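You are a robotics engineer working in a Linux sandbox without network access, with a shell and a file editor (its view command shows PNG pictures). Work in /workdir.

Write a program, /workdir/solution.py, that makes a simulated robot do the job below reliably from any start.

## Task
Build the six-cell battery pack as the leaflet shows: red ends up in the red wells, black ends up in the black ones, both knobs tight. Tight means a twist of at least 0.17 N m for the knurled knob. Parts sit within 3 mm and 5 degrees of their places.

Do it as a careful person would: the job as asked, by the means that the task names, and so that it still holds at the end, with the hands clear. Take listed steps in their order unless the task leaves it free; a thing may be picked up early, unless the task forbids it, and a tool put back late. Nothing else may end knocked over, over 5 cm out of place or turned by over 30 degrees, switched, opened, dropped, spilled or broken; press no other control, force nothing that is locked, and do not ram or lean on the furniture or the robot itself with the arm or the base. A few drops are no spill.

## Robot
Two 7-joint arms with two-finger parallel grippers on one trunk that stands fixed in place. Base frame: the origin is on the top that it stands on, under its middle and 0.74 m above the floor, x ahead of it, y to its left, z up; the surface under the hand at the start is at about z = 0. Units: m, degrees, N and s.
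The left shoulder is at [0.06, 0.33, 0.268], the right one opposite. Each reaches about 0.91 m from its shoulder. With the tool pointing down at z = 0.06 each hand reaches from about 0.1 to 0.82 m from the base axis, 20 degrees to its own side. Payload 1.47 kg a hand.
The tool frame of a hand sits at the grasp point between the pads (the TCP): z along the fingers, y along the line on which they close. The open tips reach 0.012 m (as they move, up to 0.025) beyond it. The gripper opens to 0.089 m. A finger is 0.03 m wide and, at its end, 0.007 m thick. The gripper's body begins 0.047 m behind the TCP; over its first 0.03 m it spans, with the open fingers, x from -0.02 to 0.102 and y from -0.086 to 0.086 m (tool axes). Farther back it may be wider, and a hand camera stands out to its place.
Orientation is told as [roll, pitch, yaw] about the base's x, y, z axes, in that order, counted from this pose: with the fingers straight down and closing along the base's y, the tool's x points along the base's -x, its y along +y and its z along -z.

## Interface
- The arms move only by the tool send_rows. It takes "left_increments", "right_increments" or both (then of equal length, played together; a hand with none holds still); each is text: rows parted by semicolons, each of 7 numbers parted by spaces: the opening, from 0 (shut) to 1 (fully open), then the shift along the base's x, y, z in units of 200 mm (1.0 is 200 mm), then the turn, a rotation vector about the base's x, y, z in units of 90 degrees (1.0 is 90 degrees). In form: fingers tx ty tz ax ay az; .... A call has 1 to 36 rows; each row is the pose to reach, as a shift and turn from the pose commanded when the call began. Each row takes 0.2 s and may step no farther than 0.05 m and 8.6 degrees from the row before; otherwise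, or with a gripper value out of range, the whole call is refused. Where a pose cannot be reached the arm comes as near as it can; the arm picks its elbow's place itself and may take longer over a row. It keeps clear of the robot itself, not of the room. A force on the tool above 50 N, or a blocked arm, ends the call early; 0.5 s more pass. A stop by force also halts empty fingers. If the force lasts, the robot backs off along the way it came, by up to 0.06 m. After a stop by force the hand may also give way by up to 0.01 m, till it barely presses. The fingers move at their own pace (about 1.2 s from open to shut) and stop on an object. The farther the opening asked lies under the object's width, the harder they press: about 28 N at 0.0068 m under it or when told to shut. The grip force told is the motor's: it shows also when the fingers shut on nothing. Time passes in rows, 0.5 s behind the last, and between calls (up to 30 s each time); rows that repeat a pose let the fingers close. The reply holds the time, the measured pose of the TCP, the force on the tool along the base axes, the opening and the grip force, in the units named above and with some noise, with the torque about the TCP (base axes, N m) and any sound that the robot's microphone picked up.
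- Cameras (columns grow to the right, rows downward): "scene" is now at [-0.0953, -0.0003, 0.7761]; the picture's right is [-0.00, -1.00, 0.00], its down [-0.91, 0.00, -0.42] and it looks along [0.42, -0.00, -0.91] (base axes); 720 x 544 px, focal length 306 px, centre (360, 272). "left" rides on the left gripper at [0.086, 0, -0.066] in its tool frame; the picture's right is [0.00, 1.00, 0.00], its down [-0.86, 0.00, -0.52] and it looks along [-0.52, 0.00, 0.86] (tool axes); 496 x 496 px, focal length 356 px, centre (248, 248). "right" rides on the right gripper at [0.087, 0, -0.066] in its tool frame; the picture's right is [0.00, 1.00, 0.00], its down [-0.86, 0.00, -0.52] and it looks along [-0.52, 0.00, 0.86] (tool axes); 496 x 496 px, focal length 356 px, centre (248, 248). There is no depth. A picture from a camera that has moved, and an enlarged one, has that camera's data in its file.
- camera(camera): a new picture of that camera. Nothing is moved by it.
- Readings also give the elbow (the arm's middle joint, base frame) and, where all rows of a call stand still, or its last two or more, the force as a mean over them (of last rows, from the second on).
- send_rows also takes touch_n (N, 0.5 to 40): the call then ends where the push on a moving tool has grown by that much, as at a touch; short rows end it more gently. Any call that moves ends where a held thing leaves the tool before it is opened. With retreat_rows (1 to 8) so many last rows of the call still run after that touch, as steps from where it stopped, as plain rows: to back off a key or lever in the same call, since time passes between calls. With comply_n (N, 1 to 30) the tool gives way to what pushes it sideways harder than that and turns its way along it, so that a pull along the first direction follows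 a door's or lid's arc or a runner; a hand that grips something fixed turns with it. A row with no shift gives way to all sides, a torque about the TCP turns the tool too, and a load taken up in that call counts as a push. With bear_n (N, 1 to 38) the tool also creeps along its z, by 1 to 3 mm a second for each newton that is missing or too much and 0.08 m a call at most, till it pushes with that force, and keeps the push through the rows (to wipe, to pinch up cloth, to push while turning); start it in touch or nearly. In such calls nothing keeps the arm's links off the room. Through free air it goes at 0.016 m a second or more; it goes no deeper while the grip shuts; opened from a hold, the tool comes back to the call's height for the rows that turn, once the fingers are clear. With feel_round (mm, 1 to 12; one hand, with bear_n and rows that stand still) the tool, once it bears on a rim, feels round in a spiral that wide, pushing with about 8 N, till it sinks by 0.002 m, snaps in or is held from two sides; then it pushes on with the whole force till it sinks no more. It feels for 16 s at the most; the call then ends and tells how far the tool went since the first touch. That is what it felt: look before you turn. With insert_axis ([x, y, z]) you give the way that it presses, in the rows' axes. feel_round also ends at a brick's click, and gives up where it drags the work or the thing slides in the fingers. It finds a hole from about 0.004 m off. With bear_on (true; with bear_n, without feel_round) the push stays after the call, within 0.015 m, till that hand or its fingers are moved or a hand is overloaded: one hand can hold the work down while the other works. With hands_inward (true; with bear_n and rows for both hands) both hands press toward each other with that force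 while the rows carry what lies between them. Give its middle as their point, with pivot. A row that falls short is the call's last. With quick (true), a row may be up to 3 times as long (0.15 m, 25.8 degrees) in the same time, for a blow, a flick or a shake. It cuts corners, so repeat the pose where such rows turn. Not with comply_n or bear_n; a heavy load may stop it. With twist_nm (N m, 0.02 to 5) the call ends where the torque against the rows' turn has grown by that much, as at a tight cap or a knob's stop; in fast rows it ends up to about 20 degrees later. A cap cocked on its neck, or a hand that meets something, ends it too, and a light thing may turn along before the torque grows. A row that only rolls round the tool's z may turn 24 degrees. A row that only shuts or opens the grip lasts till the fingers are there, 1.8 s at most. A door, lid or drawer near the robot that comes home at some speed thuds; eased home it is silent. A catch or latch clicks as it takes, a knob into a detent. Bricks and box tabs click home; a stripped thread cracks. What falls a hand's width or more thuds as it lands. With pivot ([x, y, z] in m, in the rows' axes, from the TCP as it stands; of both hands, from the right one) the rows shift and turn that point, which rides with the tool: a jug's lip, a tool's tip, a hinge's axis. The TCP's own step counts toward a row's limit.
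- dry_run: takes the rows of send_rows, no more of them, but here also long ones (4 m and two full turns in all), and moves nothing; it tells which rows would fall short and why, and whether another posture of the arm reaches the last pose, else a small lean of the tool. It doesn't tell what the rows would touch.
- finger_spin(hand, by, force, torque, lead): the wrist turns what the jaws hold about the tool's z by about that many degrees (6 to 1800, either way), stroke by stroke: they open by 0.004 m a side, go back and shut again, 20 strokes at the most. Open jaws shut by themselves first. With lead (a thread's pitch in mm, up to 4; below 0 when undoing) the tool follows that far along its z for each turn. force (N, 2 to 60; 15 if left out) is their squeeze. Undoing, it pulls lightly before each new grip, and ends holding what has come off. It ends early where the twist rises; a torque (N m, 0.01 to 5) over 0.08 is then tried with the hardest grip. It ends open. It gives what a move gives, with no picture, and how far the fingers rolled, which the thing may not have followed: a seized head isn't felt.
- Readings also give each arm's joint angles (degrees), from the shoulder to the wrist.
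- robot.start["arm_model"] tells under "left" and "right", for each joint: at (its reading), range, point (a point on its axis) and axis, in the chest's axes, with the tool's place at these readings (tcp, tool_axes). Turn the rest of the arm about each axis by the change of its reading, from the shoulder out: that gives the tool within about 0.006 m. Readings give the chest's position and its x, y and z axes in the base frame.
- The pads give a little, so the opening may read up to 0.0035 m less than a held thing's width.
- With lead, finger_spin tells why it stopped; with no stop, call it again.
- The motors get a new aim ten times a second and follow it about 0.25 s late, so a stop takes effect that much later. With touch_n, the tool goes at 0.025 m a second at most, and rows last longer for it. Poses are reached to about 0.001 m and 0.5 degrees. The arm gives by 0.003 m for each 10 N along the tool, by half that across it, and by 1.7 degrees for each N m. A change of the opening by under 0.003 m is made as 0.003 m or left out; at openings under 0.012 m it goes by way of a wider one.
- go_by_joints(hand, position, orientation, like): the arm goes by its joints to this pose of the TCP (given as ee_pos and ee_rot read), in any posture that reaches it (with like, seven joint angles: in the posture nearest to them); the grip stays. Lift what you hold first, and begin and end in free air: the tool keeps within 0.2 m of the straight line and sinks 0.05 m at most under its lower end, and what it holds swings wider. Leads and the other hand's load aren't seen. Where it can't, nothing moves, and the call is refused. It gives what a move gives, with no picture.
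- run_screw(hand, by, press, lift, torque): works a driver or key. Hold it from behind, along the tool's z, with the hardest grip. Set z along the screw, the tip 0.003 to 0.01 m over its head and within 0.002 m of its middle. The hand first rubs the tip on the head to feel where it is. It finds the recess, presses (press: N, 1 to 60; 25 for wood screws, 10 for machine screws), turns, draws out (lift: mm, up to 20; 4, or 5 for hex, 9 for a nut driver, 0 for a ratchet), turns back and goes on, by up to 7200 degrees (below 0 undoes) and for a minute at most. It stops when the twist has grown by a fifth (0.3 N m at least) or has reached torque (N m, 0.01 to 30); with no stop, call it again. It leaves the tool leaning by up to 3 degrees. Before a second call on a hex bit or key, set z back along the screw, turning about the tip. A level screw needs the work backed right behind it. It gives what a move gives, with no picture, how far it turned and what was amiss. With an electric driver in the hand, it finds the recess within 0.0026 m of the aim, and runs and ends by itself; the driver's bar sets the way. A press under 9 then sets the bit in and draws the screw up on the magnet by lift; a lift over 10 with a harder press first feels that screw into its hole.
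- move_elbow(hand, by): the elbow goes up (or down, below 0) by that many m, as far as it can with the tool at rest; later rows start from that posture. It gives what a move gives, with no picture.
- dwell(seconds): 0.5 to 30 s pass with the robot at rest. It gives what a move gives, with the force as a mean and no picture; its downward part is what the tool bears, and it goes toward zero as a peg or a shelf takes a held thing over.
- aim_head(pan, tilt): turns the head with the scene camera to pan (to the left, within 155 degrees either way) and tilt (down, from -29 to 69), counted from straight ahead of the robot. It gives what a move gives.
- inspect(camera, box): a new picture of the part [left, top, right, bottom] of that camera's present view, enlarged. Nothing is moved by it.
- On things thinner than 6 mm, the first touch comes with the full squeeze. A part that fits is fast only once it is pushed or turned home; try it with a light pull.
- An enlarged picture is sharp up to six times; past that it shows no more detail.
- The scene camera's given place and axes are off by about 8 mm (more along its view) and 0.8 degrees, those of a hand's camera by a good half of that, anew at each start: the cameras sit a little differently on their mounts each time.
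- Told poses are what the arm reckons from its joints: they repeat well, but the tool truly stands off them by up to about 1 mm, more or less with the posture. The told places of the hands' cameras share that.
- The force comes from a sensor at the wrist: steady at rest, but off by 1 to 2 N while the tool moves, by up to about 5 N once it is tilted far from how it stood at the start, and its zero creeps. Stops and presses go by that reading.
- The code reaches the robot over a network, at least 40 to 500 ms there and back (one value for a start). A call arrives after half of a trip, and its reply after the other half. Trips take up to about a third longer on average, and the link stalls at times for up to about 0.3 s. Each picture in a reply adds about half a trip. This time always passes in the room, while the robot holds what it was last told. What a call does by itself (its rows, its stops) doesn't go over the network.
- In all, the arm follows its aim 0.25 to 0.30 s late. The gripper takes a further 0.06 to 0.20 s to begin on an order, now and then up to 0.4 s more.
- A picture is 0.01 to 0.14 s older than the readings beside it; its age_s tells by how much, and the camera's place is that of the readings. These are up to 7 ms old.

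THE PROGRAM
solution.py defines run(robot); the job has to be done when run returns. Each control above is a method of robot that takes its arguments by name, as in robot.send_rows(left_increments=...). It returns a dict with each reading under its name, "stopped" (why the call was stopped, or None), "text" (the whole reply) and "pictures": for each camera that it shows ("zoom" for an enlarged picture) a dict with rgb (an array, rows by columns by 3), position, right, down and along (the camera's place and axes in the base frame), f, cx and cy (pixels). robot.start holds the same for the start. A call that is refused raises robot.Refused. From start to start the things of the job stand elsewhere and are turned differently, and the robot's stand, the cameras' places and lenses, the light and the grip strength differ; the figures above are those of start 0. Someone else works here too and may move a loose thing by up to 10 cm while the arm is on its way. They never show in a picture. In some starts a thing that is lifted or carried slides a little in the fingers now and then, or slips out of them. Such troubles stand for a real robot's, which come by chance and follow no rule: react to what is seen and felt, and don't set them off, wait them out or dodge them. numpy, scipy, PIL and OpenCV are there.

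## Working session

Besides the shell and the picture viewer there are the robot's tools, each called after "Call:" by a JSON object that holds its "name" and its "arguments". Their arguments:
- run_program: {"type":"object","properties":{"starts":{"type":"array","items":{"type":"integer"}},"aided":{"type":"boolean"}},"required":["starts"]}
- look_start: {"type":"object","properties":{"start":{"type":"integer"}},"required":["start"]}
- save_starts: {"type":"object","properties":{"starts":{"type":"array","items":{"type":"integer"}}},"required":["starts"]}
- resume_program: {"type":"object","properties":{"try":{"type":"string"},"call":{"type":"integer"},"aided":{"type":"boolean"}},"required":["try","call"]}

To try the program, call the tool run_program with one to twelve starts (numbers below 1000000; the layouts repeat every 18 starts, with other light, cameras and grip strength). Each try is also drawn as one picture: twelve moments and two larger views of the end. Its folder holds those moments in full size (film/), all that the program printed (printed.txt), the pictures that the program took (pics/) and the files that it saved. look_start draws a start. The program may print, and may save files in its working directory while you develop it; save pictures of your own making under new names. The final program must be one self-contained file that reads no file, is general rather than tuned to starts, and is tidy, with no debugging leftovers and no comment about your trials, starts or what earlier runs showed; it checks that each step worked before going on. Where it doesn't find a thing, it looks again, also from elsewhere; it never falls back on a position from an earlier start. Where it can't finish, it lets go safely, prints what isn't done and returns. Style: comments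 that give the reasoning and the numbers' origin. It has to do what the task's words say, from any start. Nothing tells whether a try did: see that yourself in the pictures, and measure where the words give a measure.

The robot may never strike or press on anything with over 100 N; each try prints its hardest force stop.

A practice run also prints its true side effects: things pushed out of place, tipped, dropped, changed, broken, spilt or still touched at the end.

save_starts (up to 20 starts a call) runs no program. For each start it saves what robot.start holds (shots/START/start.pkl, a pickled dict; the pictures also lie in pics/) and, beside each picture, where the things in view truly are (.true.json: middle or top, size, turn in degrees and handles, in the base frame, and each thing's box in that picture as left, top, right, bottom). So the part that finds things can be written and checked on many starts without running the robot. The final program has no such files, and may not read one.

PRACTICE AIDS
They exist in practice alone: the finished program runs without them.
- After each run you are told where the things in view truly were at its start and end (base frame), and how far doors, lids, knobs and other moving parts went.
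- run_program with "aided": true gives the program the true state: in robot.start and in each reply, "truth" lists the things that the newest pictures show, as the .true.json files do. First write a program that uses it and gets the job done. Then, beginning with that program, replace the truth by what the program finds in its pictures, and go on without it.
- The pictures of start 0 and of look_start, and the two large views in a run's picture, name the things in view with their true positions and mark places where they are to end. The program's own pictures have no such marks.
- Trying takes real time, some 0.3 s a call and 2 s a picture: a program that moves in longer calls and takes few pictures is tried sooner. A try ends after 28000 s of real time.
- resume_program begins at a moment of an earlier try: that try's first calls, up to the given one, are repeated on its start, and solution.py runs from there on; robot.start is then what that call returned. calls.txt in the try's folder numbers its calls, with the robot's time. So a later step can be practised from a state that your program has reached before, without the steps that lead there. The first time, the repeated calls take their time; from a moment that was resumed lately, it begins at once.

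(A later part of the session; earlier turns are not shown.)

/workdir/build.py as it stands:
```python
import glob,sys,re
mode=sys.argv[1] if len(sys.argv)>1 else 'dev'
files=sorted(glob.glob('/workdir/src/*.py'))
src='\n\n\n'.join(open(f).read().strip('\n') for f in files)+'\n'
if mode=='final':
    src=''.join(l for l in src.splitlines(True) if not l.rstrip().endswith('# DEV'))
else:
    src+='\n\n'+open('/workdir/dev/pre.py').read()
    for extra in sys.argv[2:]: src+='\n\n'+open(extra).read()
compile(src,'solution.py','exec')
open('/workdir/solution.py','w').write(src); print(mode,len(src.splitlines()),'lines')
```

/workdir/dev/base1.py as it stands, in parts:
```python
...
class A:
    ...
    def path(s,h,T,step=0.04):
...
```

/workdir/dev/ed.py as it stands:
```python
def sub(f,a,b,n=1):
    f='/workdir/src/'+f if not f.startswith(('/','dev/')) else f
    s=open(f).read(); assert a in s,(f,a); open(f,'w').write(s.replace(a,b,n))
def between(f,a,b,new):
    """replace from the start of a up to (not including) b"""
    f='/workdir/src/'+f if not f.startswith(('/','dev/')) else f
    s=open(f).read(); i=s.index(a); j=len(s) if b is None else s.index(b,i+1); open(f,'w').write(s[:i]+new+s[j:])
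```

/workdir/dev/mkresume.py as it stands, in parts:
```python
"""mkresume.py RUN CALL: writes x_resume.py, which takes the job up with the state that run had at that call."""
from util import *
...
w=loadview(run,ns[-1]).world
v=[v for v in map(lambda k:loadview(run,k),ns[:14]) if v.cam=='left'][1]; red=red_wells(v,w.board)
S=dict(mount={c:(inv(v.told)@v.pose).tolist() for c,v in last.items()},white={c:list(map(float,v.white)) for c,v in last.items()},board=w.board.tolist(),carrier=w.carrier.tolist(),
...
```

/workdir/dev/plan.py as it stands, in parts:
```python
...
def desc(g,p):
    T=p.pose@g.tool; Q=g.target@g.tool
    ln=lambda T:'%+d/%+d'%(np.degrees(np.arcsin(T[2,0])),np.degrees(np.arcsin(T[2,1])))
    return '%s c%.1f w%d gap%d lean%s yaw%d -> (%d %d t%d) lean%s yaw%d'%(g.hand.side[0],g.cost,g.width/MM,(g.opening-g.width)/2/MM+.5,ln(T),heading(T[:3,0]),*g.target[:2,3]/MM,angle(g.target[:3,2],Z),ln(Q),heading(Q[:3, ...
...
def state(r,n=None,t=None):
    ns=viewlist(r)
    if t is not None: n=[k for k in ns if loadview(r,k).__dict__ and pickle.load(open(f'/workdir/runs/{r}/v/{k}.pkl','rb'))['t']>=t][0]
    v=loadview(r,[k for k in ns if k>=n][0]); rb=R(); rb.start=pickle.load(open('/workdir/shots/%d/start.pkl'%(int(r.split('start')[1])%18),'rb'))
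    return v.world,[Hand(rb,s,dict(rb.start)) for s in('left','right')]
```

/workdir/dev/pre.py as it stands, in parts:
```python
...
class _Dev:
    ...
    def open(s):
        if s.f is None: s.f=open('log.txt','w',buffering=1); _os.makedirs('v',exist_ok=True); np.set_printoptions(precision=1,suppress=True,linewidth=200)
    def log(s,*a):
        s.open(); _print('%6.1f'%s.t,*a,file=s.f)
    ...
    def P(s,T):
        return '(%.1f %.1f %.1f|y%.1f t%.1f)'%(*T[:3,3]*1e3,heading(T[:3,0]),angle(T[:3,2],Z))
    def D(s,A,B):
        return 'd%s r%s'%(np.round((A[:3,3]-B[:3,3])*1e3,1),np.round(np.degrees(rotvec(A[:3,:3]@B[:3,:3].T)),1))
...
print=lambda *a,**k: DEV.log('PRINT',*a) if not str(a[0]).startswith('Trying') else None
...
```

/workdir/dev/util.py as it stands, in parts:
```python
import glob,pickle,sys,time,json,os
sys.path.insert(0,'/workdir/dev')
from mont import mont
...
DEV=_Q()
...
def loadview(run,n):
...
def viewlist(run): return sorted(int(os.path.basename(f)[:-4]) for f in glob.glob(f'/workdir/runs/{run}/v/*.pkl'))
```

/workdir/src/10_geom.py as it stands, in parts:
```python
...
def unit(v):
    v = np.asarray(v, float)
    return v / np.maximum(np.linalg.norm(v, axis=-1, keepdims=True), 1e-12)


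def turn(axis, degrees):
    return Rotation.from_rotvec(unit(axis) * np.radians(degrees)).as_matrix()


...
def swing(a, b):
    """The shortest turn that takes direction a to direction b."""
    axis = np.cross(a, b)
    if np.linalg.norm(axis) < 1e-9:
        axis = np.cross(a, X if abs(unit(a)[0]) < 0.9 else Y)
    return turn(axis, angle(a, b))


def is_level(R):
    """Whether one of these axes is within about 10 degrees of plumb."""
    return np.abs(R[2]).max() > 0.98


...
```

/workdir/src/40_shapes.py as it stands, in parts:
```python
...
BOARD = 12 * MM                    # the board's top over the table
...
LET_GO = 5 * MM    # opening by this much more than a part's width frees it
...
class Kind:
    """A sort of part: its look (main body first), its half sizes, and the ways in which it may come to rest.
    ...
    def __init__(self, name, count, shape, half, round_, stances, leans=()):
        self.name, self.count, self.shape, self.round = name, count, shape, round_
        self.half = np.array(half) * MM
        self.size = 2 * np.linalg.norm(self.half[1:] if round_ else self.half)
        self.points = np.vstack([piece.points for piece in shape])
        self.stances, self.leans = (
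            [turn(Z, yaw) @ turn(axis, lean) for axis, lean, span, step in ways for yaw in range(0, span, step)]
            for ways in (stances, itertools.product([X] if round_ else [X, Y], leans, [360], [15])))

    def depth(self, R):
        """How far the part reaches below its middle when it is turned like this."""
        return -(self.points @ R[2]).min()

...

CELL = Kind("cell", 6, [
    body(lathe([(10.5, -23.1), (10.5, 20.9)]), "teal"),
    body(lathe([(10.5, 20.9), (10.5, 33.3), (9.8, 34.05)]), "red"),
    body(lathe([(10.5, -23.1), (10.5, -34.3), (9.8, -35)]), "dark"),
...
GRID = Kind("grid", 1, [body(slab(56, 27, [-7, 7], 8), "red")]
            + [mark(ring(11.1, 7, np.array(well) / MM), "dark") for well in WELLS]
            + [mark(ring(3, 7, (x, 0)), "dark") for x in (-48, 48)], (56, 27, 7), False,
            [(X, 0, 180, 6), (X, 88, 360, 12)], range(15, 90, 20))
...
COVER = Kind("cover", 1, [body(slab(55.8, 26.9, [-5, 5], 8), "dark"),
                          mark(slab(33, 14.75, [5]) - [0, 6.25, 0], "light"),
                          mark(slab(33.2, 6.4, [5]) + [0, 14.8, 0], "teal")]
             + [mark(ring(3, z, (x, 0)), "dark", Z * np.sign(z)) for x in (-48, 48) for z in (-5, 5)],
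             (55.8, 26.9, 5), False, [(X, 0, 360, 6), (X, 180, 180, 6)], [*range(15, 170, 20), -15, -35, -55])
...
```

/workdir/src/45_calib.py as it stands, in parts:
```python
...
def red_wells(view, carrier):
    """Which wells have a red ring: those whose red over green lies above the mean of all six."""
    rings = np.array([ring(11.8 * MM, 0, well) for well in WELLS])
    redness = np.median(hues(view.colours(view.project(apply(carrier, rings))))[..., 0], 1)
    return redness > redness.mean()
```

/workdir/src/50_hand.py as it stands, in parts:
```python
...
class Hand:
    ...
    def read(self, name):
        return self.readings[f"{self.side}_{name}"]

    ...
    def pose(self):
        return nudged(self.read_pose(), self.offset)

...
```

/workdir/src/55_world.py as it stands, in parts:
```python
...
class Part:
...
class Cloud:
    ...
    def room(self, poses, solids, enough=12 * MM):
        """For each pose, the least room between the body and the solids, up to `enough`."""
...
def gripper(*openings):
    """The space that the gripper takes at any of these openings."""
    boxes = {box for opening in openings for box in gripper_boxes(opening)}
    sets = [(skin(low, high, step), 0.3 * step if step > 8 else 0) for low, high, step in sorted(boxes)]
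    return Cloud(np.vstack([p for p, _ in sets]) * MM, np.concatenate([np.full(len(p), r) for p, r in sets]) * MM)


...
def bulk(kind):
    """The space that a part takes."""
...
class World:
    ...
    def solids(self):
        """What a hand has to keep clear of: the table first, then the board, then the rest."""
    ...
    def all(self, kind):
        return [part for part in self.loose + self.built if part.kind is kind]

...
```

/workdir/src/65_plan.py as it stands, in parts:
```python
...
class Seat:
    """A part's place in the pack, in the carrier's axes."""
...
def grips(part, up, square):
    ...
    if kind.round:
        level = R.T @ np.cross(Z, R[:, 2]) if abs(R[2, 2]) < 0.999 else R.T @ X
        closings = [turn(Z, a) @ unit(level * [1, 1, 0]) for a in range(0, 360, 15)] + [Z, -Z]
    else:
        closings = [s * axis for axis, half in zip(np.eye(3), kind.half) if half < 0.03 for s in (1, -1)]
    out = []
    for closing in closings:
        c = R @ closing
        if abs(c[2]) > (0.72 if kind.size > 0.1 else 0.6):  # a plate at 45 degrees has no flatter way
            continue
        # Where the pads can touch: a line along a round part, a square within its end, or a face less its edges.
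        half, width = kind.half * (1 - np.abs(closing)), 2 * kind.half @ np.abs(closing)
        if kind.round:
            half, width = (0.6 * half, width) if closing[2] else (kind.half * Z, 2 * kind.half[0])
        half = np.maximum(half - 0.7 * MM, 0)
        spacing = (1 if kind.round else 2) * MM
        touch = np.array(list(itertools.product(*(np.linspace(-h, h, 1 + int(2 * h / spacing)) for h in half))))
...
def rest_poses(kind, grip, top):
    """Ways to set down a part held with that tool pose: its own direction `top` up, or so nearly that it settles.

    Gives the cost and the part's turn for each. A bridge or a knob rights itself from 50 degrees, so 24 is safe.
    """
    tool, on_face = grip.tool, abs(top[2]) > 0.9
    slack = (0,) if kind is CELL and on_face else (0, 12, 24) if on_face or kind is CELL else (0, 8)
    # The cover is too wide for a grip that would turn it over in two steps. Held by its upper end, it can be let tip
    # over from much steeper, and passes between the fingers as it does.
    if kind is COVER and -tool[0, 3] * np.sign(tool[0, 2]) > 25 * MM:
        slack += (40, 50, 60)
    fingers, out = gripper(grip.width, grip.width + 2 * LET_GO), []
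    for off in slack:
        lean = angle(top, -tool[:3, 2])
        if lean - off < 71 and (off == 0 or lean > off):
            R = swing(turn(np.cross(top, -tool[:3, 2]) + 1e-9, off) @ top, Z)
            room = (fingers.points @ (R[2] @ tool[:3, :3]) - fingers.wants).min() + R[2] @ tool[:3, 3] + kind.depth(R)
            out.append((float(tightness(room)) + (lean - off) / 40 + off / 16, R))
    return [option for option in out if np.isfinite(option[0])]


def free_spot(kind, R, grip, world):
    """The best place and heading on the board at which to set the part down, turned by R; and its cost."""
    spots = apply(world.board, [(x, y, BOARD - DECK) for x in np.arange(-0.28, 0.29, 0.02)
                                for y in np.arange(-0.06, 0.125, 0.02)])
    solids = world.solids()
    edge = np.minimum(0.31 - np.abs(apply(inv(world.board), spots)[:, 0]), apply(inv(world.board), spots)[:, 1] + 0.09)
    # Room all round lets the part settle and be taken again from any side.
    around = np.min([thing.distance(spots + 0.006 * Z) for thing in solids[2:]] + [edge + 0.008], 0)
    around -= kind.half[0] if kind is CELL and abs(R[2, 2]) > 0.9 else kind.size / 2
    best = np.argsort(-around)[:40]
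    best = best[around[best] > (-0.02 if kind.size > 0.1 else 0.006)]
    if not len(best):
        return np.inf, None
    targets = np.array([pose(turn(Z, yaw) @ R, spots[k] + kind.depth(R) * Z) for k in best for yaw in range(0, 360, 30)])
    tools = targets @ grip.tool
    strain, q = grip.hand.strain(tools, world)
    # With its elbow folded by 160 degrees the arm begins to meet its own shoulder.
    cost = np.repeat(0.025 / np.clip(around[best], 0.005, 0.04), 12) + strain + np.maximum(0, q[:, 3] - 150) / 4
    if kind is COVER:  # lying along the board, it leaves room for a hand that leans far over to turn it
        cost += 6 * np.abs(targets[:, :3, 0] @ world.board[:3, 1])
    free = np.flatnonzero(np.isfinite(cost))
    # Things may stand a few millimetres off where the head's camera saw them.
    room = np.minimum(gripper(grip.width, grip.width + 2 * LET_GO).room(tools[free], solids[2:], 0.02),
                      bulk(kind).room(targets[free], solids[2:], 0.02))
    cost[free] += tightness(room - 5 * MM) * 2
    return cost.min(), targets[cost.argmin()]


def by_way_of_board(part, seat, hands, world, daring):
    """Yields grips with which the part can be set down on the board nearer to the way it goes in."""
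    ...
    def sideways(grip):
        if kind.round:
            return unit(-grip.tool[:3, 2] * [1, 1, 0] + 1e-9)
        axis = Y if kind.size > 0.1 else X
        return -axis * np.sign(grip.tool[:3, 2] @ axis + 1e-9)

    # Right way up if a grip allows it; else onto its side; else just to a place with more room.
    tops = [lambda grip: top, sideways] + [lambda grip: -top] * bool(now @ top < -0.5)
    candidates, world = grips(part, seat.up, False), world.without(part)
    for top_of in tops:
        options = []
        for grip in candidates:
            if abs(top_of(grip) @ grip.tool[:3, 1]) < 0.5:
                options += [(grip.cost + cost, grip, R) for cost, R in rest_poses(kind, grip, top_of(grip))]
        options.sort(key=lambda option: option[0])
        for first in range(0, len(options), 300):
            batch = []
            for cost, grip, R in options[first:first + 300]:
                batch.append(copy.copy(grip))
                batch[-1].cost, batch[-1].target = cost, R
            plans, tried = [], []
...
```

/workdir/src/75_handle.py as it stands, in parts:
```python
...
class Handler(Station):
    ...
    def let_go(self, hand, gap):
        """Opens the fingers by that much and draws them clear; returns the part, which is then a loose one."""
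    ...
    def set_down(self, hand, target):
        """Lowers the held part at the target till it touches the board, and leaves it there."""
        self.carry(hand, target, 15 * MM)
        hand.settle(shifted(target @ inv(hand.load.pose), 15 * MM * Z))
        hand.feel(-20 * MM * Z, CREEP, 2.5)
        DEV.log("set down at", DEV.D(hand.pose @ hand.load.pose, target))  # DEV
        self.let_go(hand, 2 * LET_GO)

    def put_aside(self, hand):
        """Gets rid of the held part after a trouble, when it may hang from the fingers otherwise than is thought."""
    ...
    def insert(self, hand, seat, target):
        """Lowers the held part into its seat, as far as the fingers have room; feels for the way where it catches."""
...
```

```bash
cd /workdir; cat src/50_hand.py; grep -n "^2[12][0-9][0-9]\.. " runs/034_start76/log.txt | sed -n '1,200p' | cut -c1-140 | grep -A6 -B3 "set down\|examined" | head -60
```

```text
# ---------------------------------------------------------------- driving the robot

CRUISE = 0.16  # TCP height at which the finger tips pass 10 mm over the finished pack


class Trouble(Exception):
    """A step did not work; the job goes on from a fresh look."""


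class OutOfReach(Trouble):
    """An arm did not get to a pose from the posture that it was in."""


class NotFound(Trouble):
    """A part was looked for all over the table in vain."""


def zoom_box(view, point, span):
    """A box in the view round a point, `span` metres across there (pictures are sharp up to six times)."""
    aspect = view.size / view.size.min()
    half = np.clip(view.per_mm(point) * span / MM, view.size.min() / 6, view.size.min()) * aspect / 2
    middle = np.clip(view.project(point) + 0.5, half, view.size - half)
    return [int(round(v)) for v in (*(middle - half), *(middle + half))]


class Hand:
    """One arm. Its poses are counted as its camera tells them, so that what it sees and where it goes agree."""

    def __init__(self, robot, side, readings):
        self.robot, self.side, self.readings = robot, side, readings
        start = robot.start
        axes = Rotation.from_matrix(np.array(start["chest axes"]).T).as_matrix()
        self.chain = Chain(start["arm_model"][side], pose(axes, start["chest position"]))
        self.out = np.sign(self.chain.shoulder[1])  # +1 for the left arm
        self.mount, self.bias, self.white = np.eye(4), np.zeros(3), np.zeros(2)
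        self.asked = OPEN
        self.load = None  # a Part whose pose is in the tool's axes
        self.width = 0.0  # of the load, between the pads
        self.missed = []  # poses that the arm turned out not to reach
        self.wide = View(start["pictures"][side])
        self.note_offset(self.wide)
        # Out to the side with the upper arm plumb: it hides nothing from the head and leaves the other arm room.
        self.rest = pose(upright(45 * self.out), self.chain.shoulder * [1, 1, 0] + [0.22, 0.4 * self.out, 0.3])

    def read(self, name):
        return self.readings[f"{self.side}_{name}"]

    def read_pose(self):
        return pose(Rotation.from_euler("xyz", self.read("ee_rot"), degrees=True).as_matrix() @ DOWN,
                    self.read("ee_pos"))

    def note_offset(self, view):
        view.tool = view.told @ inv(CAMERA)
        read = self.read_pose()
        self.offset = np.concatenate([view.tool[:3, 3] - read[:3, 3], rotvec(view.tool[:3, :3] @ read[:3, :3].T)])

    @property
    def pose(self):
        return nudged(self.read_pose(), self.offset)

    @property
    def opening(self):
        return self.read("opening")

    @property
    def force(self):
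        return np.array(self.readings.get(f"{self.side}_mean force", self.read("ft_force")), float)

    def holds(self):
        """Whether the part that was taken is still between the pads, which give by up to 3.5 mm."""
        return self.load is not None and self.opening > self.width - 4.5 * MM

    def call(self, control, **arguments):
        try:
            reply = getattr(self.robot, control)(**arguments)
        except self.robot.Refused as refusal:
            raise Trouble(f"{control} was refused: {refusal}") from refusal
        if f"{self.side}_ee_pos" in reply:
            self.readings.update(reply)
        DEV.call(self, control, arguments, reply)  # DEV
        return reply

    def rows(self, poses):
        """The arm takes its aims in whole millimetres and half degrees, so whole steps of these land nearest."""
        now, last, rows = self.pose, np.zeros(3), []
        for T in poses:
            spin = np.degrees(rotvec(T[:3, :3] @ now[:3, :3].T))
            last = min((spin, spin - 360 * unit(spin)), key=lambda v: np.linalg.norm(v - last))
            rows.append((self.asked / OPEN, *np.round((T[:3, 3] - now[:3, 3]) / MM) / 200, *np.round(2 * last) / 180))
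        return {f"{self.side}_increments": ";".join(" ".join(f"{v:.6f}" for v in row) for row in rows)}

    def play(self, poses, **options):
        """Goes through the poses, a row each; returns why the move stopped early, or None."""
        poses = list(poses)
        while poses:
            # A row is a turn from the call's start; past half a circle that is a poor way to tell a lean.
            now = self.pose
            n = next((i for i, T in enumerate(poses[:36]) if apart(T, now)[1] > 170), 36)
            reply = self.call("send_rows", **self.rows(poses[:n]), **options)
            if any("out of reach" in key or "leant on" in key for key in reply):
                self.missed.append(poses[-1])
                raise OutOfReach(f"the {self.side} arm did not get freely to a pose")
            if reply["stopped"]:
                return reply["stopped"]
            poses = poses[n:]
        return None

    def cruise(self, poses, **options):
        """Like play, for long ways: eight rows at a time, before which the elbow is put back on top."""
        for first in range(0, len(poses), 8):
            self.raise_elbow()
            stop = self.play(poses[first:first + 8], **options)
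            if stop:
                return stop
        return None

    def line(self, goal, speed=0.15, **options):
        """A straight move; rows last 0.2 s and may turn 8.6 degrees."""
        now = self.pose
        step = np.concatenate([goal[:3, 3] - now[:3, 3], rotvec(goal[:3, :3] @ now[:3, :3].T)])
        distance, degrees = apart(goal, now)
        n = int(np.ceil(max(distance / (0.2 * speed), degrees / 7, 1)))
        return self.play([nudged(now, step * k / n) for k in range(1, n + 1)] + [goal], **options)

    def go(self, goal, speed=0.15):
        """A straight move that should meet nothing."""
        stop = self.line(goal, speed)
        if stop:
            raise Trouble(f"the {self.side} arm was stopped: {stop}")

    def settle(self, goal, point=(0, 0, 0), speed=0.05):
        """Goes to the pose, till that point (tool axes) is as near to its place as the arm's steps allow."""
        for again in range(3):
            now = self.pose
            turned = again < 2 and np.degrees(np.abs(rotvec(goal[:3, :3] @ now[:3, :3].T))).max() > 0.35
            R = (goal if turned else now)[:3, :3]
            aim = pose(R, apply(goal, point) - R @ point)
            if not turned and (np.abs(aim[:3, 3] - now[:3, 3]) < np.array([0.6 + 0.1 * again] * 2 + [1]) * MM).all():
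                break
            self.go(aim, speed)

    def shift(self, by, speed=0.04):
        self.go(shifted(self.pose, by), speed)

    def feel(self, by, speed, push=3):
        """A straight move that ends at a touch of so many newtons; returns whether it did."""
        stop = self.line(shifted(self.pose, by), speed, touch_n=push)
        if stop and "as much as was asked" not in stop:
            raise Trouble(f"the {self.side} arm was stopped: {stop}")
        return bool(stop)

    def fingers(self, opening):
        self.asked = float(np.clip(opening, 0, OPEN))
        self.play([self.pose] * 3)

    @property
    def askew(self):
        """How far the upper arm or the forearm has rolled from the elbow-up posture that the plans count on."""
        return np.abs(self.chain.solve(self.pose)[0][0] - self.read("joint angles"))[[2, 4]].max()

    @property
    def sag(self):
        """How much lower the forearm lies than in the elbow-up posture."""
        planned, actual = self.chain.forearm(np.array([self.chain.solve(self.pose)[0][0], self.read("joint angles")]))
        return (planned - actual)[:, 2].max()

    def raise_elbow(self):
        """The upper arm rolls bit by bit as the wrist winds; past 55 degrees the elbow would soon swing out."""
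        limit, before = 55, np.inf
        while limit < abs(self.read("joint angles")[2]) < before - 4:
            limit, before = 30, abs(self.read("joint angles")[2])
            self.call("move_elbow", hand=self.side, by=0.3)

    def take_posture(self, q):
        R, p = (value[0] for value in self.chain.forward(q[None])[:2])
        self.call("go_by_joints", hand=self.side, position=p.tolist(), like=q.tolist(),
                  orientation=Rotation.from_matrix(R @ DOWN).as_euler("xyz", degrees=True).tolist())

    def go_to_rest(self):
        """Has the arm rise and go to the rest pose by its joints, which unwinds it."""
        with contextlib.suppress(OutOfReach):
            self.rise(self.rest[2, 3] - 5 * MM)
        rest = self.chain.solve(self.rest)[0][0]
        with contextlib.suppress(Trouble):
            return self.take_posture(rest)
        # A flipped wrist swings the tool wider than one call may. Level the forearm, swing it out along the table,
        # away from the wall behind the leaflets, and turn the wrist back there, 30 degrees at a time.
        aside = np.array([80 * np.sign(rest[0]), 15, 0, 75, *rest[4:]])
        for joints in ([1, 3], [0, 2], [5], [4], [6]):
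            for _ in range(9):
                q = np.array(self.read("joint angles"))
                to_go = np.abs(aside - q)[joints].max()
                if to_go > 10:
                    q[joints] += (aside - q)[joints] * min(1, 30 / to_go)
                    self.take_posture(q)
        return self.take_posture(rest)

    def rise(self, height):
        if self.pose[2, 3] < height:
            self.raise_elbow()
            self.shift((height - self.pose[2, 3]) * Z, 0.1)

    def reaches(self, poses):
        """Asks the robot whether the arm gets to these poses in turn."""
        return "every row is in reach" in self.call("dry_run", **self.rows(poses))["text"]

    def strain(self, poses, world):
        """A cost for each pose, from nearness to the joints' limits and to things; infinite if it cannot be taken."""
        q, room = self.chain.solve(poses)
        arm = self.chain.forearm(q)
        other_arm = pillar(np.eye(4), self.chain.shoulder * [1, -1, 1] / MM, 90, 0, 700)
        things = [thing for thing in world.solids() if thing not in world.feet] + [other_arm]
        gap = np.min([thing.distance(arm).min(1) for thing in things], 0) - FOREARM
        # The arm chooses its own elbow, which shifts the last joint by some tens of degrees, for better or worse.
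        last = (self.chain.range[6, 1] - np.abs(q[:, 6])) / 3
        across = np.maximum(0, -self.out * poses[:, 1, 3])
        misses = alike(poses, self.missed)
        cost = 8 / np.maximum(np.minimum(room, last), 0.6) + 0.01 / (np.abs(gap) + 0.005) + 8 * across + 10 * misses
        return np.where((room > 5) & (gap > 0) & (misses < 2), cost, np.inf), q

    def look(self, point=None, span=0.1):
        """A picture of the hand's camera, enlarged round the point if one is given."""
        if point is None:
            picture = self.call("camera", camera=self.side)["pictures"][self.side]
        else:
            self.wide.pose = self.pose @ CAMERA @ self.mount
            box = zoom_box(self.wide, point, span)
            picture = self.call("inspect", camera=self.side, box=box)["pictures"]["zoom"]
        view = View(picture, self.mount, self.bias, self.white)
        self.note_offset(view)
        view.fingers = [(piece, view.tool, 0.8 * MM) for piece in finger_shape(self.opening)]
        if self.load:
            view.held = [(piece, view.tool @ self.load.pose, 0.8 * MM) for piece in self.load.kind.shape
                         if piece.planes is not None]
        DEV.view(self.side, view)  # DEV
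        return view

    def route(self, start, joints, goal, height):
        """Poses up to that height, across, and down to the goal, winding the wrist the way its joints allow."""
        first, last = self.chain.solve([start, goal])[0]
        first[6] = joints[6] + wrap(first[6] - joints[6])

        def split(R):
            lean = swing(-Z, R[:, 2])
            return rotvec(lean), heading(-(lean.T @ R)[:, 0])

        by_joints = self.chain.forward(np.linspace(first, last, 24))[0]
        yaws = np.unwrap([split(R)[1] for R in by_joints], period=360)
        (lean0, yaw0), (lean1, yaw1) = split(start[:3, :3]), split(goal[:3, :3])
        winding = yaws[-1] - yaws[0]
        winding += wrap(yaw1 - yaw0 - winding)
        a, b = (np.append(T[:2, 3], max(T[2, 3], height)) for T in (start, goal))
        degrees = np.hypot(winding, np.degrees(np.linalg.norm(lean1 - lean0)))
        # The elbow folds up at about 0.2 m from the shoulder: swing round it rather than cut across.
        hub, shares = self.chain.shoulder[:2], np.linspace(0, 1, 101)
        path = a + (b - a) * shares[:, None]
        radii = np.linalg.norm(path[:, :2] - hub, axis=1, keepdims=True)
        widening = np.linalg.norm(b - a) + degrees / 500
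        least = np.minimum(radii[0] + widening * shares, radii[-1] + widening * shares[::-1]).clip(0, 0.28)
        path[:, :2] = hub + unit(path[:, :2] - hub) * np.maximum(radii, least[:, None])
        # Rows of 30 mm and 7 degrees at the most.
        rows = np.append(0, np.cumsum(np.maximum(np.linalg.norm(np.diff(path, axis=0), axis=1) / 0.03, degrees / 700)))
        across = []
        for f in np.interp(np.linspace(0, rows[-1], int(rows[-1]) + 2)[1:], rows, shares):
            lean = Rotation.from_rotvec(lean0 + (lean1 - lean0) * f).as_matrix()
            across.append(pose(lean @ turn(Z, yaw0 + winding * f) @ DOWN, [np.interp(f, shares, p) for p in path.T]))

        def climb(T, z0, z1):
            steps = int(np.ceil(abs(z1 - z0) / 0.025 - 1e-6))
            return [pose(T[:3, :3], (*T[:2, 3], z)) for z in np.linspace(z0, z1, steps + 1)[1:]]

        # Rows cut corners, so each corner's pose is given twice.
        up, down = climb(start, start[2, 3], a[2]), climb(goal, b[2], goal[2, 3])
        return up + up[-1:], across + across[-1:], down + down[-1:]


84:2141.6     .67 r send_rows x8  (388.1 -35.3 160.0|y43.5 t179.7) op 88.3 g 0 F [0.2 0.  0.5] M [-4. -3.  2.] q [  9  -1  33 130   0  51  -
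85:2142.9     .68 r send_rows x3  (386.8 -31.5 159.7|y30.0 t179.6) op 88.3 g 0 F [0.1 0.2 0.3] M [-8. -3.  2.] q [  9   0  33 129   1  51  1
86:2142.9     .69 view right
87:2142.9 examined grid (353.1 -51.2 38.5|y78.7 t60.3) 0.93 was (353.2 -50.9 39.2|y78.7 t60.5)
88:2142.9 STAGE grid r c10.5 w14 gap6 at[15.  0. 43.] lean+8/+29 yaw83 -> (398 18 t89) lean+9/+0 yaw89
89:2148.4     .72 r send_rows x8  (324.4 -63.0 149.1|y78.1 t152.3) op 26.4 g 0 F [0.1 0.1 0.7] M [-7.  1.  1.] q [ 15 -28  40 162  -5  20 -1
90:2149.7     .73 r send_rows x2  (317.3 -65.3 146.0|y83.4 t148.4) op 26.4 g 0 F [0.3 0.6 0.8] M [-12.   6.  -2.] q [ 14 -31  43 165  -8  17
91:2152.7     .74 r send_rows x4 {'touch_n': 5} (317.7 -66.0 95.7|y83.9 t149.0) op 26.4 g 0 F [0.3 0.1 0.8] M [-7.  5.  2.] q [ -4 -25  61 1
92:2152.7     .75 view right
93:2152.7 confirm d[0.2 0.2 0. ] r[0.  0.1 0.2] 0.77
--
106:2170.5 held d[-0.1 -0.  -0.2] r[-0. -0.  0.] 0.94 | loose d[ 0.3 -0.  -1. ] r[-0.  1.  0.] 0.96
107:2171.9     .87 r send_rows x2  (398.8 -3.2 92.9|y89.9 t170.0) op 13.9 g 27 F [0.1 0.3 0.5] M [-11.  -3.   3.] q [ 44   8  -2 133  15  32
108:2176.4     .88 r send_rows x22 {'touch_n': 2.5} (399.0 -3.5 77.2|y89.9 t170.0) op 13.9 g 28 F [0.4 0.5 1. ] M [-11.   0.   4.] q [ 44  1
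109:2176.4 set down at d[ 0.5 -0.7 -0.7] r[-0.   0.1 -0.2]
110:2177.9     .89 r send_rows x3  (399.0 -3.5 77.2|y89.9 t170.0) op 23.6 g 0 F [0.3 0.3 0.8] M [-11.   0.   4.] q [ 44  10  -2 134  16  30 
111:2179.9     .90 r send_rows x6  (398.3 -3.3 103.0|y89.9 t170.0) op 23.6 g 0 F [0.1 0.4 0.6] M [-10.  -3.   3.] q [ 44   7  -2 133  14  34
112:2181.7     .91 r send_rows x5  (400.1 -18.6 160.1|y89.8 t179.6) op 88.8 g 0 F [0.  0.3 0.3] M [-8. -6.  3.] q [ 44   3  -2 125   1  52 -
113:2181.7     .92 view right
114:2184.4     .93 r send_rows x8  (414.8 -11.4 160.3|y36.3 t179.8) op 88.8 g 0 F [-0.1  0.3  0.7] M [-7. -7.  3.] q [ 45   6  -3 122   0  5
115:2186.8     .94 r send_rows x8  (429.6 -4.6 160.1|y-16.7 t179.7) op 88.8 g 0 F [0.2 0.2 0.7] M [-7. -2.  3.] q [ 47   9  -6 118   2  54  
116:2188.1     .95 r send_rows x3  (433.8 -1.9 160.3|y-30.0 t179.8) op 88.8 g 0 F [0.1 0.5 0.7] M [-11.  -3.   3.] q [ 47   9  -6 117   1  5
117:2188.1     .96 view right
118:2188.1 examined grid (398.5 18.2 38.9|y-90.1 t90.0) 0.93 was (398.9 17.9 38.3|y89.8 t90.1)
119:2193.9     .97 r send_rows x8  (386.4 -225.5 203.1|y-34.7 t179.4) op 88.8 g 0 F [-0.1  0.4  0.7] M [-10.  -5.   3.] q [ 38 -25 -18 144  
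120:2196.2     .98 r send_rows x8  (339.8 -449.5 246.2|y-39.2 t179.9) op 88.8 g 0 F [-0.2  0.5  0.4] M [-12.  -8.   3.] q [ 20 -42 -35 143 -
121:2198.6     .99 r send_rows x8  (291.7 -673.3 288.7|y-43.3 t179.7) op 88.8 g 0 F [0.  0.2 0.6] M [-8. -4.  3.] q [ 22 -34 -62 118 -30  81
122:2200.1     .100 r move_elbow x1 {'hand': 'right', 'by': 0.3} (291.9 -673.0 288.8|y-43.7 t179.9) op 88.8 g 0 F [0.3 0.5 0.5] M [-10.  -1.
123:2201.6     .101 r move_elbow x1 {'hand': 'right', 'by': 0.3} (291.7 -673.0 288.4|y-43.7 t179.9) op 88.8 g 0 F [-0.1  0.2  0.5] M [-6. -7
124:2202.9     .102 r send_rows x3  (279.3 -730.1 301.2|y-45.0 t179.9) op 88.8 g 0 F [0.2 0.1 0.5] M [-6. -2.  4.] q [-48  -4 -13 110  -1  7
--
142:2229.3     .119 view left
143:2229.3 held d[-0.1  0.   0.2] r[-0.   0.1 -0. ] 0.87 | loose d[-0.3 -0.   1.1] r[-0.1 -0.2 -0. ] 0.94
144:2233.9     .120 l send_rows x22 {'touch_n': 2.5} (398.4 58.2 76.9|y-59.8 t179.7) op 13.9 g 28 F [-0.4  0.4  0.4] M [ -7. -11.   1.] q [ 
145:2233.9 set down at d[-0.3 -0.5 -0.3] r[-0.2 -0.1  0.2]
146:2235.6     .121 l send_rows x3  (398.4 58.3 76.8|y-59.8 t179.7) op 23.6 g 0 F [-0.6  0.4  0.5] M [ -5. -11.   0.] q [ -5  11  44 135 -12
147:2237.5     .122 l send_rows x6  (398.5 58.9 101.5|y-59.8 t179.7) op 23.6 g 0 F [-0.9  0.3  0.1] M [ -4. -16.   0.] q [ -6   6  45 134  -
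148:2239.4     .123 l send_rows x5  (380.2 89.5 160.7|y-59.8 t179.8) op 88.8 g 0 F [-0.6 -0.1  0.1] M [  1. -11.   0.] q [ -7 -11  43 137  1
149:2239.4     .124 view left
150:2242.1     .125 l send_rows x8  (397.4 90.8 160.8|y-6.0 t179.7) op 88.8 g 0 F [-0.5  0.3  0.2] M [-4. -9.  0.] q [-13  -8  48 134   8  5
151:2244.4     .126 l send_rows x8  (415.1 93.0 159.6|y46.2 t179.8) op 88.8 g 0 F [-0.6  0.4  0.3] M [ -6. -12.   0.] q [-18  -5  51 132   5
152:2245.8     .127 l send_rows x3  (417.8 93.2 159.7|y60.4 t179.5) op 88.8 g 0 F [-0.4  0.3  0. ] M [-4. -8.  0.] q [-19  -4  52 132   4  5
153:2245.8     .128 view left
154:2245.8 examined grid (398.1 57.8 38.5|y-59.8 t90.0) 0.98 was (398.4 58.1 38.7|y-59.8 t90.0)
155:2251.7     .129 l send_rows x8  (369.6 313.9 208.4|y54.6 t179.7) op 88.8 g 0 F [-0.6 -0.1  0.2] M [  2. -11.   0.] q [-22 -34  23 148  1
156:2254.1     .130 l send_rows x8  (321.3 536.1 256.9|y49.7 t179.5) op 88.8 g 0 F [-1.1  0.2  0. ] M [ -1. -18.   1.] q [-36 -28  -2 138  -
157:2256.4     .131 l send_rows x8  (279.6 730.2 300.4|y45.2 t179.8) op 88.8 g 0 F [-0.7  0.   0.3] M [  1. -12.   0.] q [-42  -5 -19 110  -
158:2258.4     .132 l go_by_joints x1 {'hand': 'left', 'position': [0.28008568489616975, 0.7299737578611893, 0.2999476972569071], 'like': [-
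159:2258.4 STAGE grid l c7.9 w14 gap6 at[ 0.  0. 32.] lean+0/+0 yaw-59 -> (398 78 t89) lean+0/+0 yaw-59
160:2261.2     .135 l send_rows x8  (318.5 505.6 239.4|y9.9 t179.7) op 25.6 g 0 F [-0.7  0.7  0.5] M [-10. -12.   0.] q [-43 -32   8 144   4
--
175:2281.6 held d[-0.1 -0.   0.1] r[-0.1 -0.1  0. ] 0.83 | loose d[-0.1 -0.   0.8] r[-0.1 -0.8  0. ] 0.86
176:2283.1     .148 l send_rows x2  (398.9 78.1 86.8|y-60.1 t179.5) op 13.9 g 28 F [-0.7  0.2  0. ] M [ -3. -12.   0.] q [-13   7  49 137  -
177:2287.5     .149 l send_rows x22 {'touch_n': 2.5} (398.5 77.9 71.2|y-60.1 t179.5) op 13.9 g 28 F [-0.3  0.4  0.2] M [-6. -9.  1.] q [-14 
178:2287.5 set down at d[-0.3 -0.1 -0.9] r[ 0.3 -0.  -0.2]
179:2289.2     .150 l send_rows x3  (398.5 77.9 71.2|y-60.1 t179.5) op 23.6 g 0 F [-0.4  0.2  0.1] M [-2. -8.  0.] q [-14  10  50 138 -14  3
180:2291.2     .151 l send_rows x6  (398.7 77.5 101.4|y-60.1 t179.5) op 23.6 g 0 F [-0.8  0.   0.2] M [  0. -14.  -1.] q [-16   4  53 137  -
181:2293.6     .152 l send_rows x8  (367.2 247.7 166.2|y-32.3 t179.8) op 88.8 g 0 F [-0.3 -0.1  0.1] M [ 2. -7.  0.] q [-20 -30  34 151  20 
182:2296.0     .153 l send_rows x8  (326.3 475.5 229.7|y3.5 t179.5) op 88.8 g 0 F [-0.3  0.3  0.4] M [-3. -9.  0.] q [-42 -34  12 146   7  6
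183:2299.1     .154 l send_rows x8  (285.5 700.0 291.0|y40.4 t179.6) op 88.8 g 0 F [-0.9 -0.2  0. ] M [  3. -15.   0.] q [-59  -9   1 116   
```

```bash
cd /workdir; cp -r src /tmp/src_bak8; cat > /tmp/e.py <<'EOF'
import sys; sys.path.insert(0,'/workdir/dev')
from ed import *
sub('65_plan.py','''        axis = Y if kind.size > 0.1 else X
        return -axis * np.sign(grip.tool[:3, 2] @ axis + 1e-9)
''','''        axis = Y if kind.plate else X
        # A plate would stand on its edge for good; leaning by 33 degrees, it sinks onto its face as the fingers leave.
        return unit(0.65 * top * kind.plate - axis * np.sign(grip.tool[:3, 2] @ axis + 1e-9))
''')
sub('65_plan.py','if abs(top_of(grip) @ grip.tool[:3, 1]) < 0.5:','if abs(top_of(grip) @ grip.tool[:3, 1]) < (0.6 if kind.plate else 0.5):')
sub('65_plan.py','if kind is COVER and -tool[0, 3]','if kind is COVER and on_face and -tool[0, 3]')
sub('40_shapes.py','''        self.points = np.vstack([piece.points for piece in shape])
''','''        self.plate = self.size > 0.1  # the grid and the cover
        self.points = np.vstack([piece.points for piece in shape])
''')
sub('40_shapes.py','''

CELL = Kind(''','''
    def settled(self, T):
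        """Where the part comes to lie when it is let go: a leaning plate turns about the edge that it stands on."""
        if not self.plate or is_level(T[:3, :3]):
            return T
        fall, foot = swing(T[:3, 2], np.sign(T[2, 2] + 1e-9) * Z), self.foot(T)
        return pose(fall, foot - fall @ foot) @ T


CELL = Kind(''')
sub('65_plan.py','''    targets = np.array([pose(turn(Z, yaw) @ R, spots[k] + kind.depth(R) * Z) for k in best for yaw in range(0, 360, 30)])
''','''    let_go = pose(R, kind.depth(R) * Z)
    lying = kind.settled(let_go)
    places = np.array([pose(turn(Z, yaw), spots[k]) @ pose(None, lying[:3, 3] * [-1, -1, 0])
                       for k in best for yaw in range(0, 360, 30)])
    targets = places @ let_go
''')
sub('65_plan.py','''    room = np.minimum(gripper(grip.width, grip.width + 2 * LET_GO).room(tools[free], solids[2:], 0.02),
                      bulk(kind).room(targets[free], solids[2:], 0.02))
''','''    room = np.min([gripper(grip.width, grip.width + 2 * LET_GO).room(tools[free], solids[2:], 0.02)]
                  + [bulk(kind).room(places[free] @ T, solids[2:], 0.02) for T in (let_go, lying)], 0)
''')
sub('75_handle.py','''        DEV.log("set down at", DEV.D(hand.pose @ hand.load.pose, target))  # DEV
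        self.let_go(hand, 2 * LET_GO)
''','''        DEV.log("set down at", DEV.D(hand.pose @ hand.load.pose, target))  # DEV
        part = self.let_go(hand, 2 * LET_GO)
        part.pose = part.kind.settled(part.pose)
''')
EOF
python3 /tmp/e.py; sed -i 's/kind.size > 0.1 else/kind.plate else/' src/65_plan.py; grep -n "size [<>] 0.1" src/*.py; cat dev/util.py | head -40
```

```text
src/40_shapes.py:68:        self.plate = self.size > 0.1  # the grid and the cover
src/60_find.py:177:            width = 2 * int((1.5 if kind.size < 0.1 else 1) * per_mm) + 1
src/60_find.py:181:            least = (70 if kind.size < 0.1 else 700) * per_mm ** 2
import glob,pickle,sys,time,json,os
sys.path.insert(0,'/workdir/dev')
from mont import mont
from scipy.optimize import least_squares
for _f in sorted(glob.glob('/workdir/src/*.py')):
    exec(compile(open(_f).read(),_f,'exec'))
np.set_printoptions(precision=3,suppress=True,linewidth=160)
def toolpose(r,h): return pose(Rotation.from_euler('xyz',r[h+'_ee_rot'],degrees=True).as_matrix()@DOWN,r[h+'_ee_pos'])
def draw(view,items,up=1,crop=None,found=True,reach=4):
    im=cv2.resize(view.rgb.astype(np.uint8),None,fx=up,fy=up,interpolation=cv2.INTER_CUBIC)
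    for shape,T in items:
        p,n,q,w=edges(shape,T,view,reach,4)
        uv=view.project(apply(T,p))
        for a,b,ww in zip(uv,q,w):
            good=ww>0 and np.linalg.norm(a-b)<1.5
            x,y=((a+0.5)*up-0.5).round().astype(int)
            im[max(y,0):y+1+(up>1),max(x,0):x+1+(up>1)]=(0,255,0) if good else (255,0,255)
    return im
def dimfit(make,x0,scale,views,rounds,verbose=True):
    """make(x)->list of (shape,T,view index list, mount). Free fit of any numbers."""
    x=np.array(x0,float); scale=np.array(scale,float)
    for reach in rounds:
        sets=[]
        for j,(shape,T,vi,mount) in enumerate(make(x)):
            for i in vi:
                v=views[i]; v.pose=v.told@mount
                p,n,q,w=edges(shape,T,v,reach,5)
                _,_,own=outline(shape,T,v,5)
                # express each point as a mix of two piece points
                idx=[]
                for pt,k in zip(p,own):
                    P=shape[k].points; uv=v.project(apply(T,P)) 
                    idx.append(k)
                A=np.zeros((len(p),2),int);Bf=np.zeros(len(p)); off=np.cumsum([0]+[len(s.points) for s in shape])
                for k in set(own):
                    P=shape[k].points; a=cv2.convexHull(v.project(apply(T,P)).astype(np.float32),returnPoints=False)[:,0]; b=np.roll(a,-1)
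                    m=own==k; d=P[b]-P[a]; t=np.clip(((p[m][:,None]-P[a])*d).sum(2)/((d*d).sum(1)+1e-18),0,1)
                    e=np.linalg.norm(P[a]+t[...,None]*d-p[m][:,None],axis=2).argmin(1)
                    A[m]=np.c_[a[e],b[e]]+off[k]; Bf[m]=t[np.arange(len(e)),e]
                g=w>0; sets.append((j,i,A[g],Bf[g],n[g],q[g],w[g],own[g],len(p)))
```

```bash
cd /workdir; sed -i 's/(1.5 if kind.size < 0.1 else 1)/(1 if kind.plate else 1.5)/; s/(70 if kind.size < 0.1 else 700)/(700 if kind.plate else 70)/' src/60_find.py; cd dev; export OMP_NUM_THREADS=1; cat > t_edge.py <<'EOF'
from plan import *
S={GRID:Seat('g',GRID,(0,0),44.5,38),COVER:Seat('v',COVER,(0,0),65.5,15)}
for n in (70,97,129):
    w,hands=state('034_start76',n)
    p=w.all(GRID)[0]; print(DEV.P(p.pose))
    t=time.process_time()
    for g in itertools.islice(by_way_of_board(p,S[GRID],hands,w,False),3): print('   ',desc(g,p),DEV.P(GRID.settled(g.target)))
    print(time.process_time()-t)
# cover on edge / leaning upside down
w,hands=state('034_start76',129); w.loose=[p for p in w.loose if p.kind not in (GRID,COVER)]
for tilt in (60,90,120,180):
  for yaw in (0,50,90):
    R=turn(Z,yaw)@turn(X,tilt); p=Part(COVER,pose(R,(0.4,0.06,BOARD+COVER.depth(R)))); w.loose.append(p)
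    g=next(by_way_of_board(p,S[COVER],hands,w,False),None); print(tilt,yaw,g and (desc(g,p),DEV.P(COVER.settled(g.target))))
    w.loose.remove(p)
EOF
python3 t_edge.py
```

```text
(353.1 -51.2 38.5|y78.7 t60.3)
    r c11.2 w14 gap6 lean+8/+29 yaw83 -> (416 -61 t56) lean+8/+33 yaw95 (398.0 -61.4 19.0|y90.0 t0.0)
    r c11.5 w14 gap6 lean+8/+29 yaw83 -> (421 -40 t64) lean+6/+25 yaw95 (398.1 -41.4 19.0|y90.0 t0.0)
    r c11.5 w14 gap6 lean+17/+29 yaw88 -> (367 -256 t56) lean+16/+33 yaw-18 (377.0 -241.3 19.0|y-30.0 t0.0)
1.8078824199999999
(398.5 18.2 38.9|y-90.1 t90.0)
    r c8.7 w14 gap6 lean+0/+0 yaw89 -> (368 -205 t56) lean+0/-33 yaw30 (377.1 -221.3 19.0|y-150.0 t0.0)
    r c9.0 w14 gap6 lean+9/+0 yaw89 -> (361 -212 t56) lean+8/-33 yaw54 (377.1 -221.3 19.0|y-120.0 t0.0)
    r c9.0 w14 gap6 lean+0/+0 yaw89 -> (358 -210 t64) lean+0/-25 yaw60 (377.1 -221.3 19.0|y-120.0 t0.0)
1.9502962889999997
(398.1 57.8 38.5|y-59.8 t90.0)
    r c9.1 w14 gap6 lean+0/+0 yaw120 -> (368 -205 t56) lean+0/-33 yaw30 (377.1 -221.3 19.0|y-150.0 t0.0)
    r c9.2 w14 gap6 lean+0/+0 yaw-59 -> (416 -81 t56) lean+0/+33 yaw90 (397.9 -81.4 19.0|y90.0 t0.0)
    l c9.8 w14 gap6 lean+0/+0 yaw-59 -> (375 -121 t64) lean+0/+25 yaw-89 (397.7 -121.4 19.0|y-90.0 t0.0)
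1.8993092899999997
60 0 ('r c7.8 w10 gap6 lean+0/+30 yaw0 -> (360 -221 t56) lean+0/+33 yaw-90', '(377.1 -221.3 17.0|y-90.0 t0.0)')
60 50 ('r c7.8 w10 gap6 lean-8/+30 yaw44 -> (360 -221 t56) lean-8/+33 yaw-95', '(377.1 -221.3 17.0|y-90.0 t0.0)')
60 90 ('r c8.5 w10 gap6 lean-33/+30 yaw67 -> (393 -221 t56) lean-32/+33 yaw65', '(377.1 -221.3 17.0|y90.0 t0.0)')
90 0 ('r c5.9 w10 gap6 lean+0/+0 yaw0 -> (360 -221 t56) lean+0/+33 yaw-90', '(377.1 -221.3 17.0|y-90.0 t0.0)')
90 50 ('r c5.8 w10 gap6 lean+0/+0 yaw50 -> (360 -221 t56) lean+0/+33 yaw-90', '(377.1 -221.3 17.0|y-90.0 t0.0)')
90 90 ('r c5.9 w10 gap6 lean+0/+0 yaw89 -> (360 -221 t56) lean+0/+33 yaw-90', '(377.1 -221.3 17.0|y-90.0 t0.0)')
120 0 ('r c7.5 w10 gap6 lean+0/-29 yaw0 -> (360 -221 t56) lean+0/+33 yaw-90', '(377.1 -221.3 17.0|y-90.0 t0.0)')
120 50 ('r c7.7 w10 gap6 lean+8/-29 yaw44 -> (360 -221 t56) lean+8/+33 yaw-84', '(377.1 -221.3 17.0|y-90.0 t0.0)')
120 90 ('l c9.1 w10 gap6 lean+0/+29 yaw-90 -> (393 -221 t56) lean+0/-33 yaw-90', '(377.1 -221.3 17.0|y90.0 t0.0)')
180 0 ('l c7.6 w53 gap6 lean+0/+0 yaw0 -> (377 -221 t180) lean+0/+0 yaw-90', '(377.1 -221.3 17.0|y-90.0 t180.0)')
180 50 ('r c7.5 w53 gap6 lean-10/+0 yaw50 -> (377 -201 t180) lean-9/+0 yaw89', '(377.2 -201.3 17.0|y90.0 t180.0)')
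180 90 ('l c17.8 w53 gap6 lean+50/+0 yaw-90 -> (377 -253 t59) lean-70/+0 yaw89', '(377.1 -221.3 17.0|y90.0 t0.0)')
```

```bash
cd /workdir; ls runs/034_start76 | head; wc -l runs/034_start76/calls.txt; sed -n '1,3p;994,1000p;1088,1095p' runs/034_start76/calls.txt | cut -c1-150
```

```text
calls.txt
film
film.png
log.txt
pics
printed.txt
solution.py
v
1518 runs/034_start76/calls.txt
1 3.1 s send_rows
2 6.2 s send_rows
3 8.9 s send_rows
994 2011.6 s send_rows
995 2011.8 s inspect
996 2012.0 s camera
997 2012.3 s camera
998 2012.6 s camera
999 2015.9 s send_rows
1000 2018.2 s send_rows
1088 2181.7 s send_rows
1089 2181.9 s inspect
1090 2184.4 s send_rows
1091 2186.8 s send_rows
1092 2188.1 s send_rows
1093 2188.3 s inspect
1094 2193.9 s send_rows
1095 2196.2 s send_rows
```

```bash
cd /workdir/dev; export OMP_NUM_THREADS=1; python3 - <<'EOF'
import re
s=open('mkresume.py').read()
s=s.replace("v=[v for v in map(lambda k:loadview(run,k),ns[:14]) if v.cam=='left'][1]; red=red_wells(v,w.board)",
"first=os.environ.get('FIRST',run)\nv=[v for v in map(lambda k:loadview(first,k),viewlist(first)[:14]) if v.cam=='left'][1]; red=red_wells(v,w.board)")
open('mkresume.py','w').write(s)
EOF
FIRST=025_start76 python3 mkresume.py 034_start76 96; cd ..; python3 build.py dev dev/x_resume.py
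```

```text
dev 2427 lines
```

Call:
{"name": "resume_program", "arguments": {"try": "034_start76", "call": 1093, "aided": true}}

```text
start 76: the program ran to its end; ended at 2467 s after 154 calls; force stops 0; side effects: none; picture: runs/035_start76/film.png
truly, at the start (base frame, m): round cell middle [0.195, 0.33, 0.01], turned 90.0 degrees; round cell middle [0.302, 0.326, 0.047], turned 30.0 degrees; round cell middle [0.335, 0.165, 0.047], turned 10.0 degrees; round cell middle [0.405, 0.26, 0.047], turned 60.0 degrees; round cell middle [0.405, 0.2, 0.047], turned 110.0 degrees; round cell middle [0.427, 0.105, 0.047], turned 84.0 degrees; cell grid middle [0.405, -0.13, 0.019], turned -90.0 degrees; contact bridge middle [0.277, -0.227, 0.018], turned 6.0 degrees; contact bridge middle [0.236, -0.006, 0.018], turned -87.0 degrees; contact bridge middle [0.334, -0.302, 0.011], turned -100.0 degrees; pack cover middle [0.3, -0.13, 0.025], turned -90.0 degrees; knurled knob middle [0.266, 0.156, 0.019], turned -98.0 degrees; knurled knob middle [0.336, 0.125, 0.019], turned 80.0 degrees; cell carrier middle [0.32, 0.027, 0.063], turned -90.0 degrees; pack leaflet middle [0.611, -0.001, 0.133], turned -89.0 degrees; pack kit board middle [0.35, 0.02, 0.017], turned -90.0 degrees
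truly, at the end (base frame, m): round cell middle [0.332, -0.004, 0.051], turned 124.0 degrees; round cell middle [0.331, 0.02, 0.051], turned 56.0 degrees; round cell middle [0.331, 0.046, 0.051], turned 85.0 degrees; round cell middle [0.306, -0.004, 0.051], turned -146.0 degrees; round cell middle [0.306, 0.021, 0.051], turned 101.0 degrees; round cell middle [0.306, 0.046, 0.051], turned 29.0 degrees; cell grid middle [0.319, 0.02, 0.083], turned -90.0 degrees; contact bridge middle [0.276, -0.227, 0.018], turned 6.0 degrees; contact bridge middle [0.235, -0.006, 0.018], turned -87.0 degrees; contact bridge middle [0.334, -0.302, 0.011], turned -100.0 degrees; pack cover middle [0.3, -0.13, 0.025], turned -90.0 degrees; knurled knob middle [0.265, 0.156, 0.019], turned -98.0 degrees; knurled knob middle [0.335, 0.125, 0.019], turned 80.0 degrees; motor jig middle [0.33, -0.75, 0.043], turned -90.0 degrees; red plug middle [0.292, 0.709, 0.007], turned 180.0 degrees; yellow plug middle [0.332, 0.77, 0.006], turned 180.0 degrees
```

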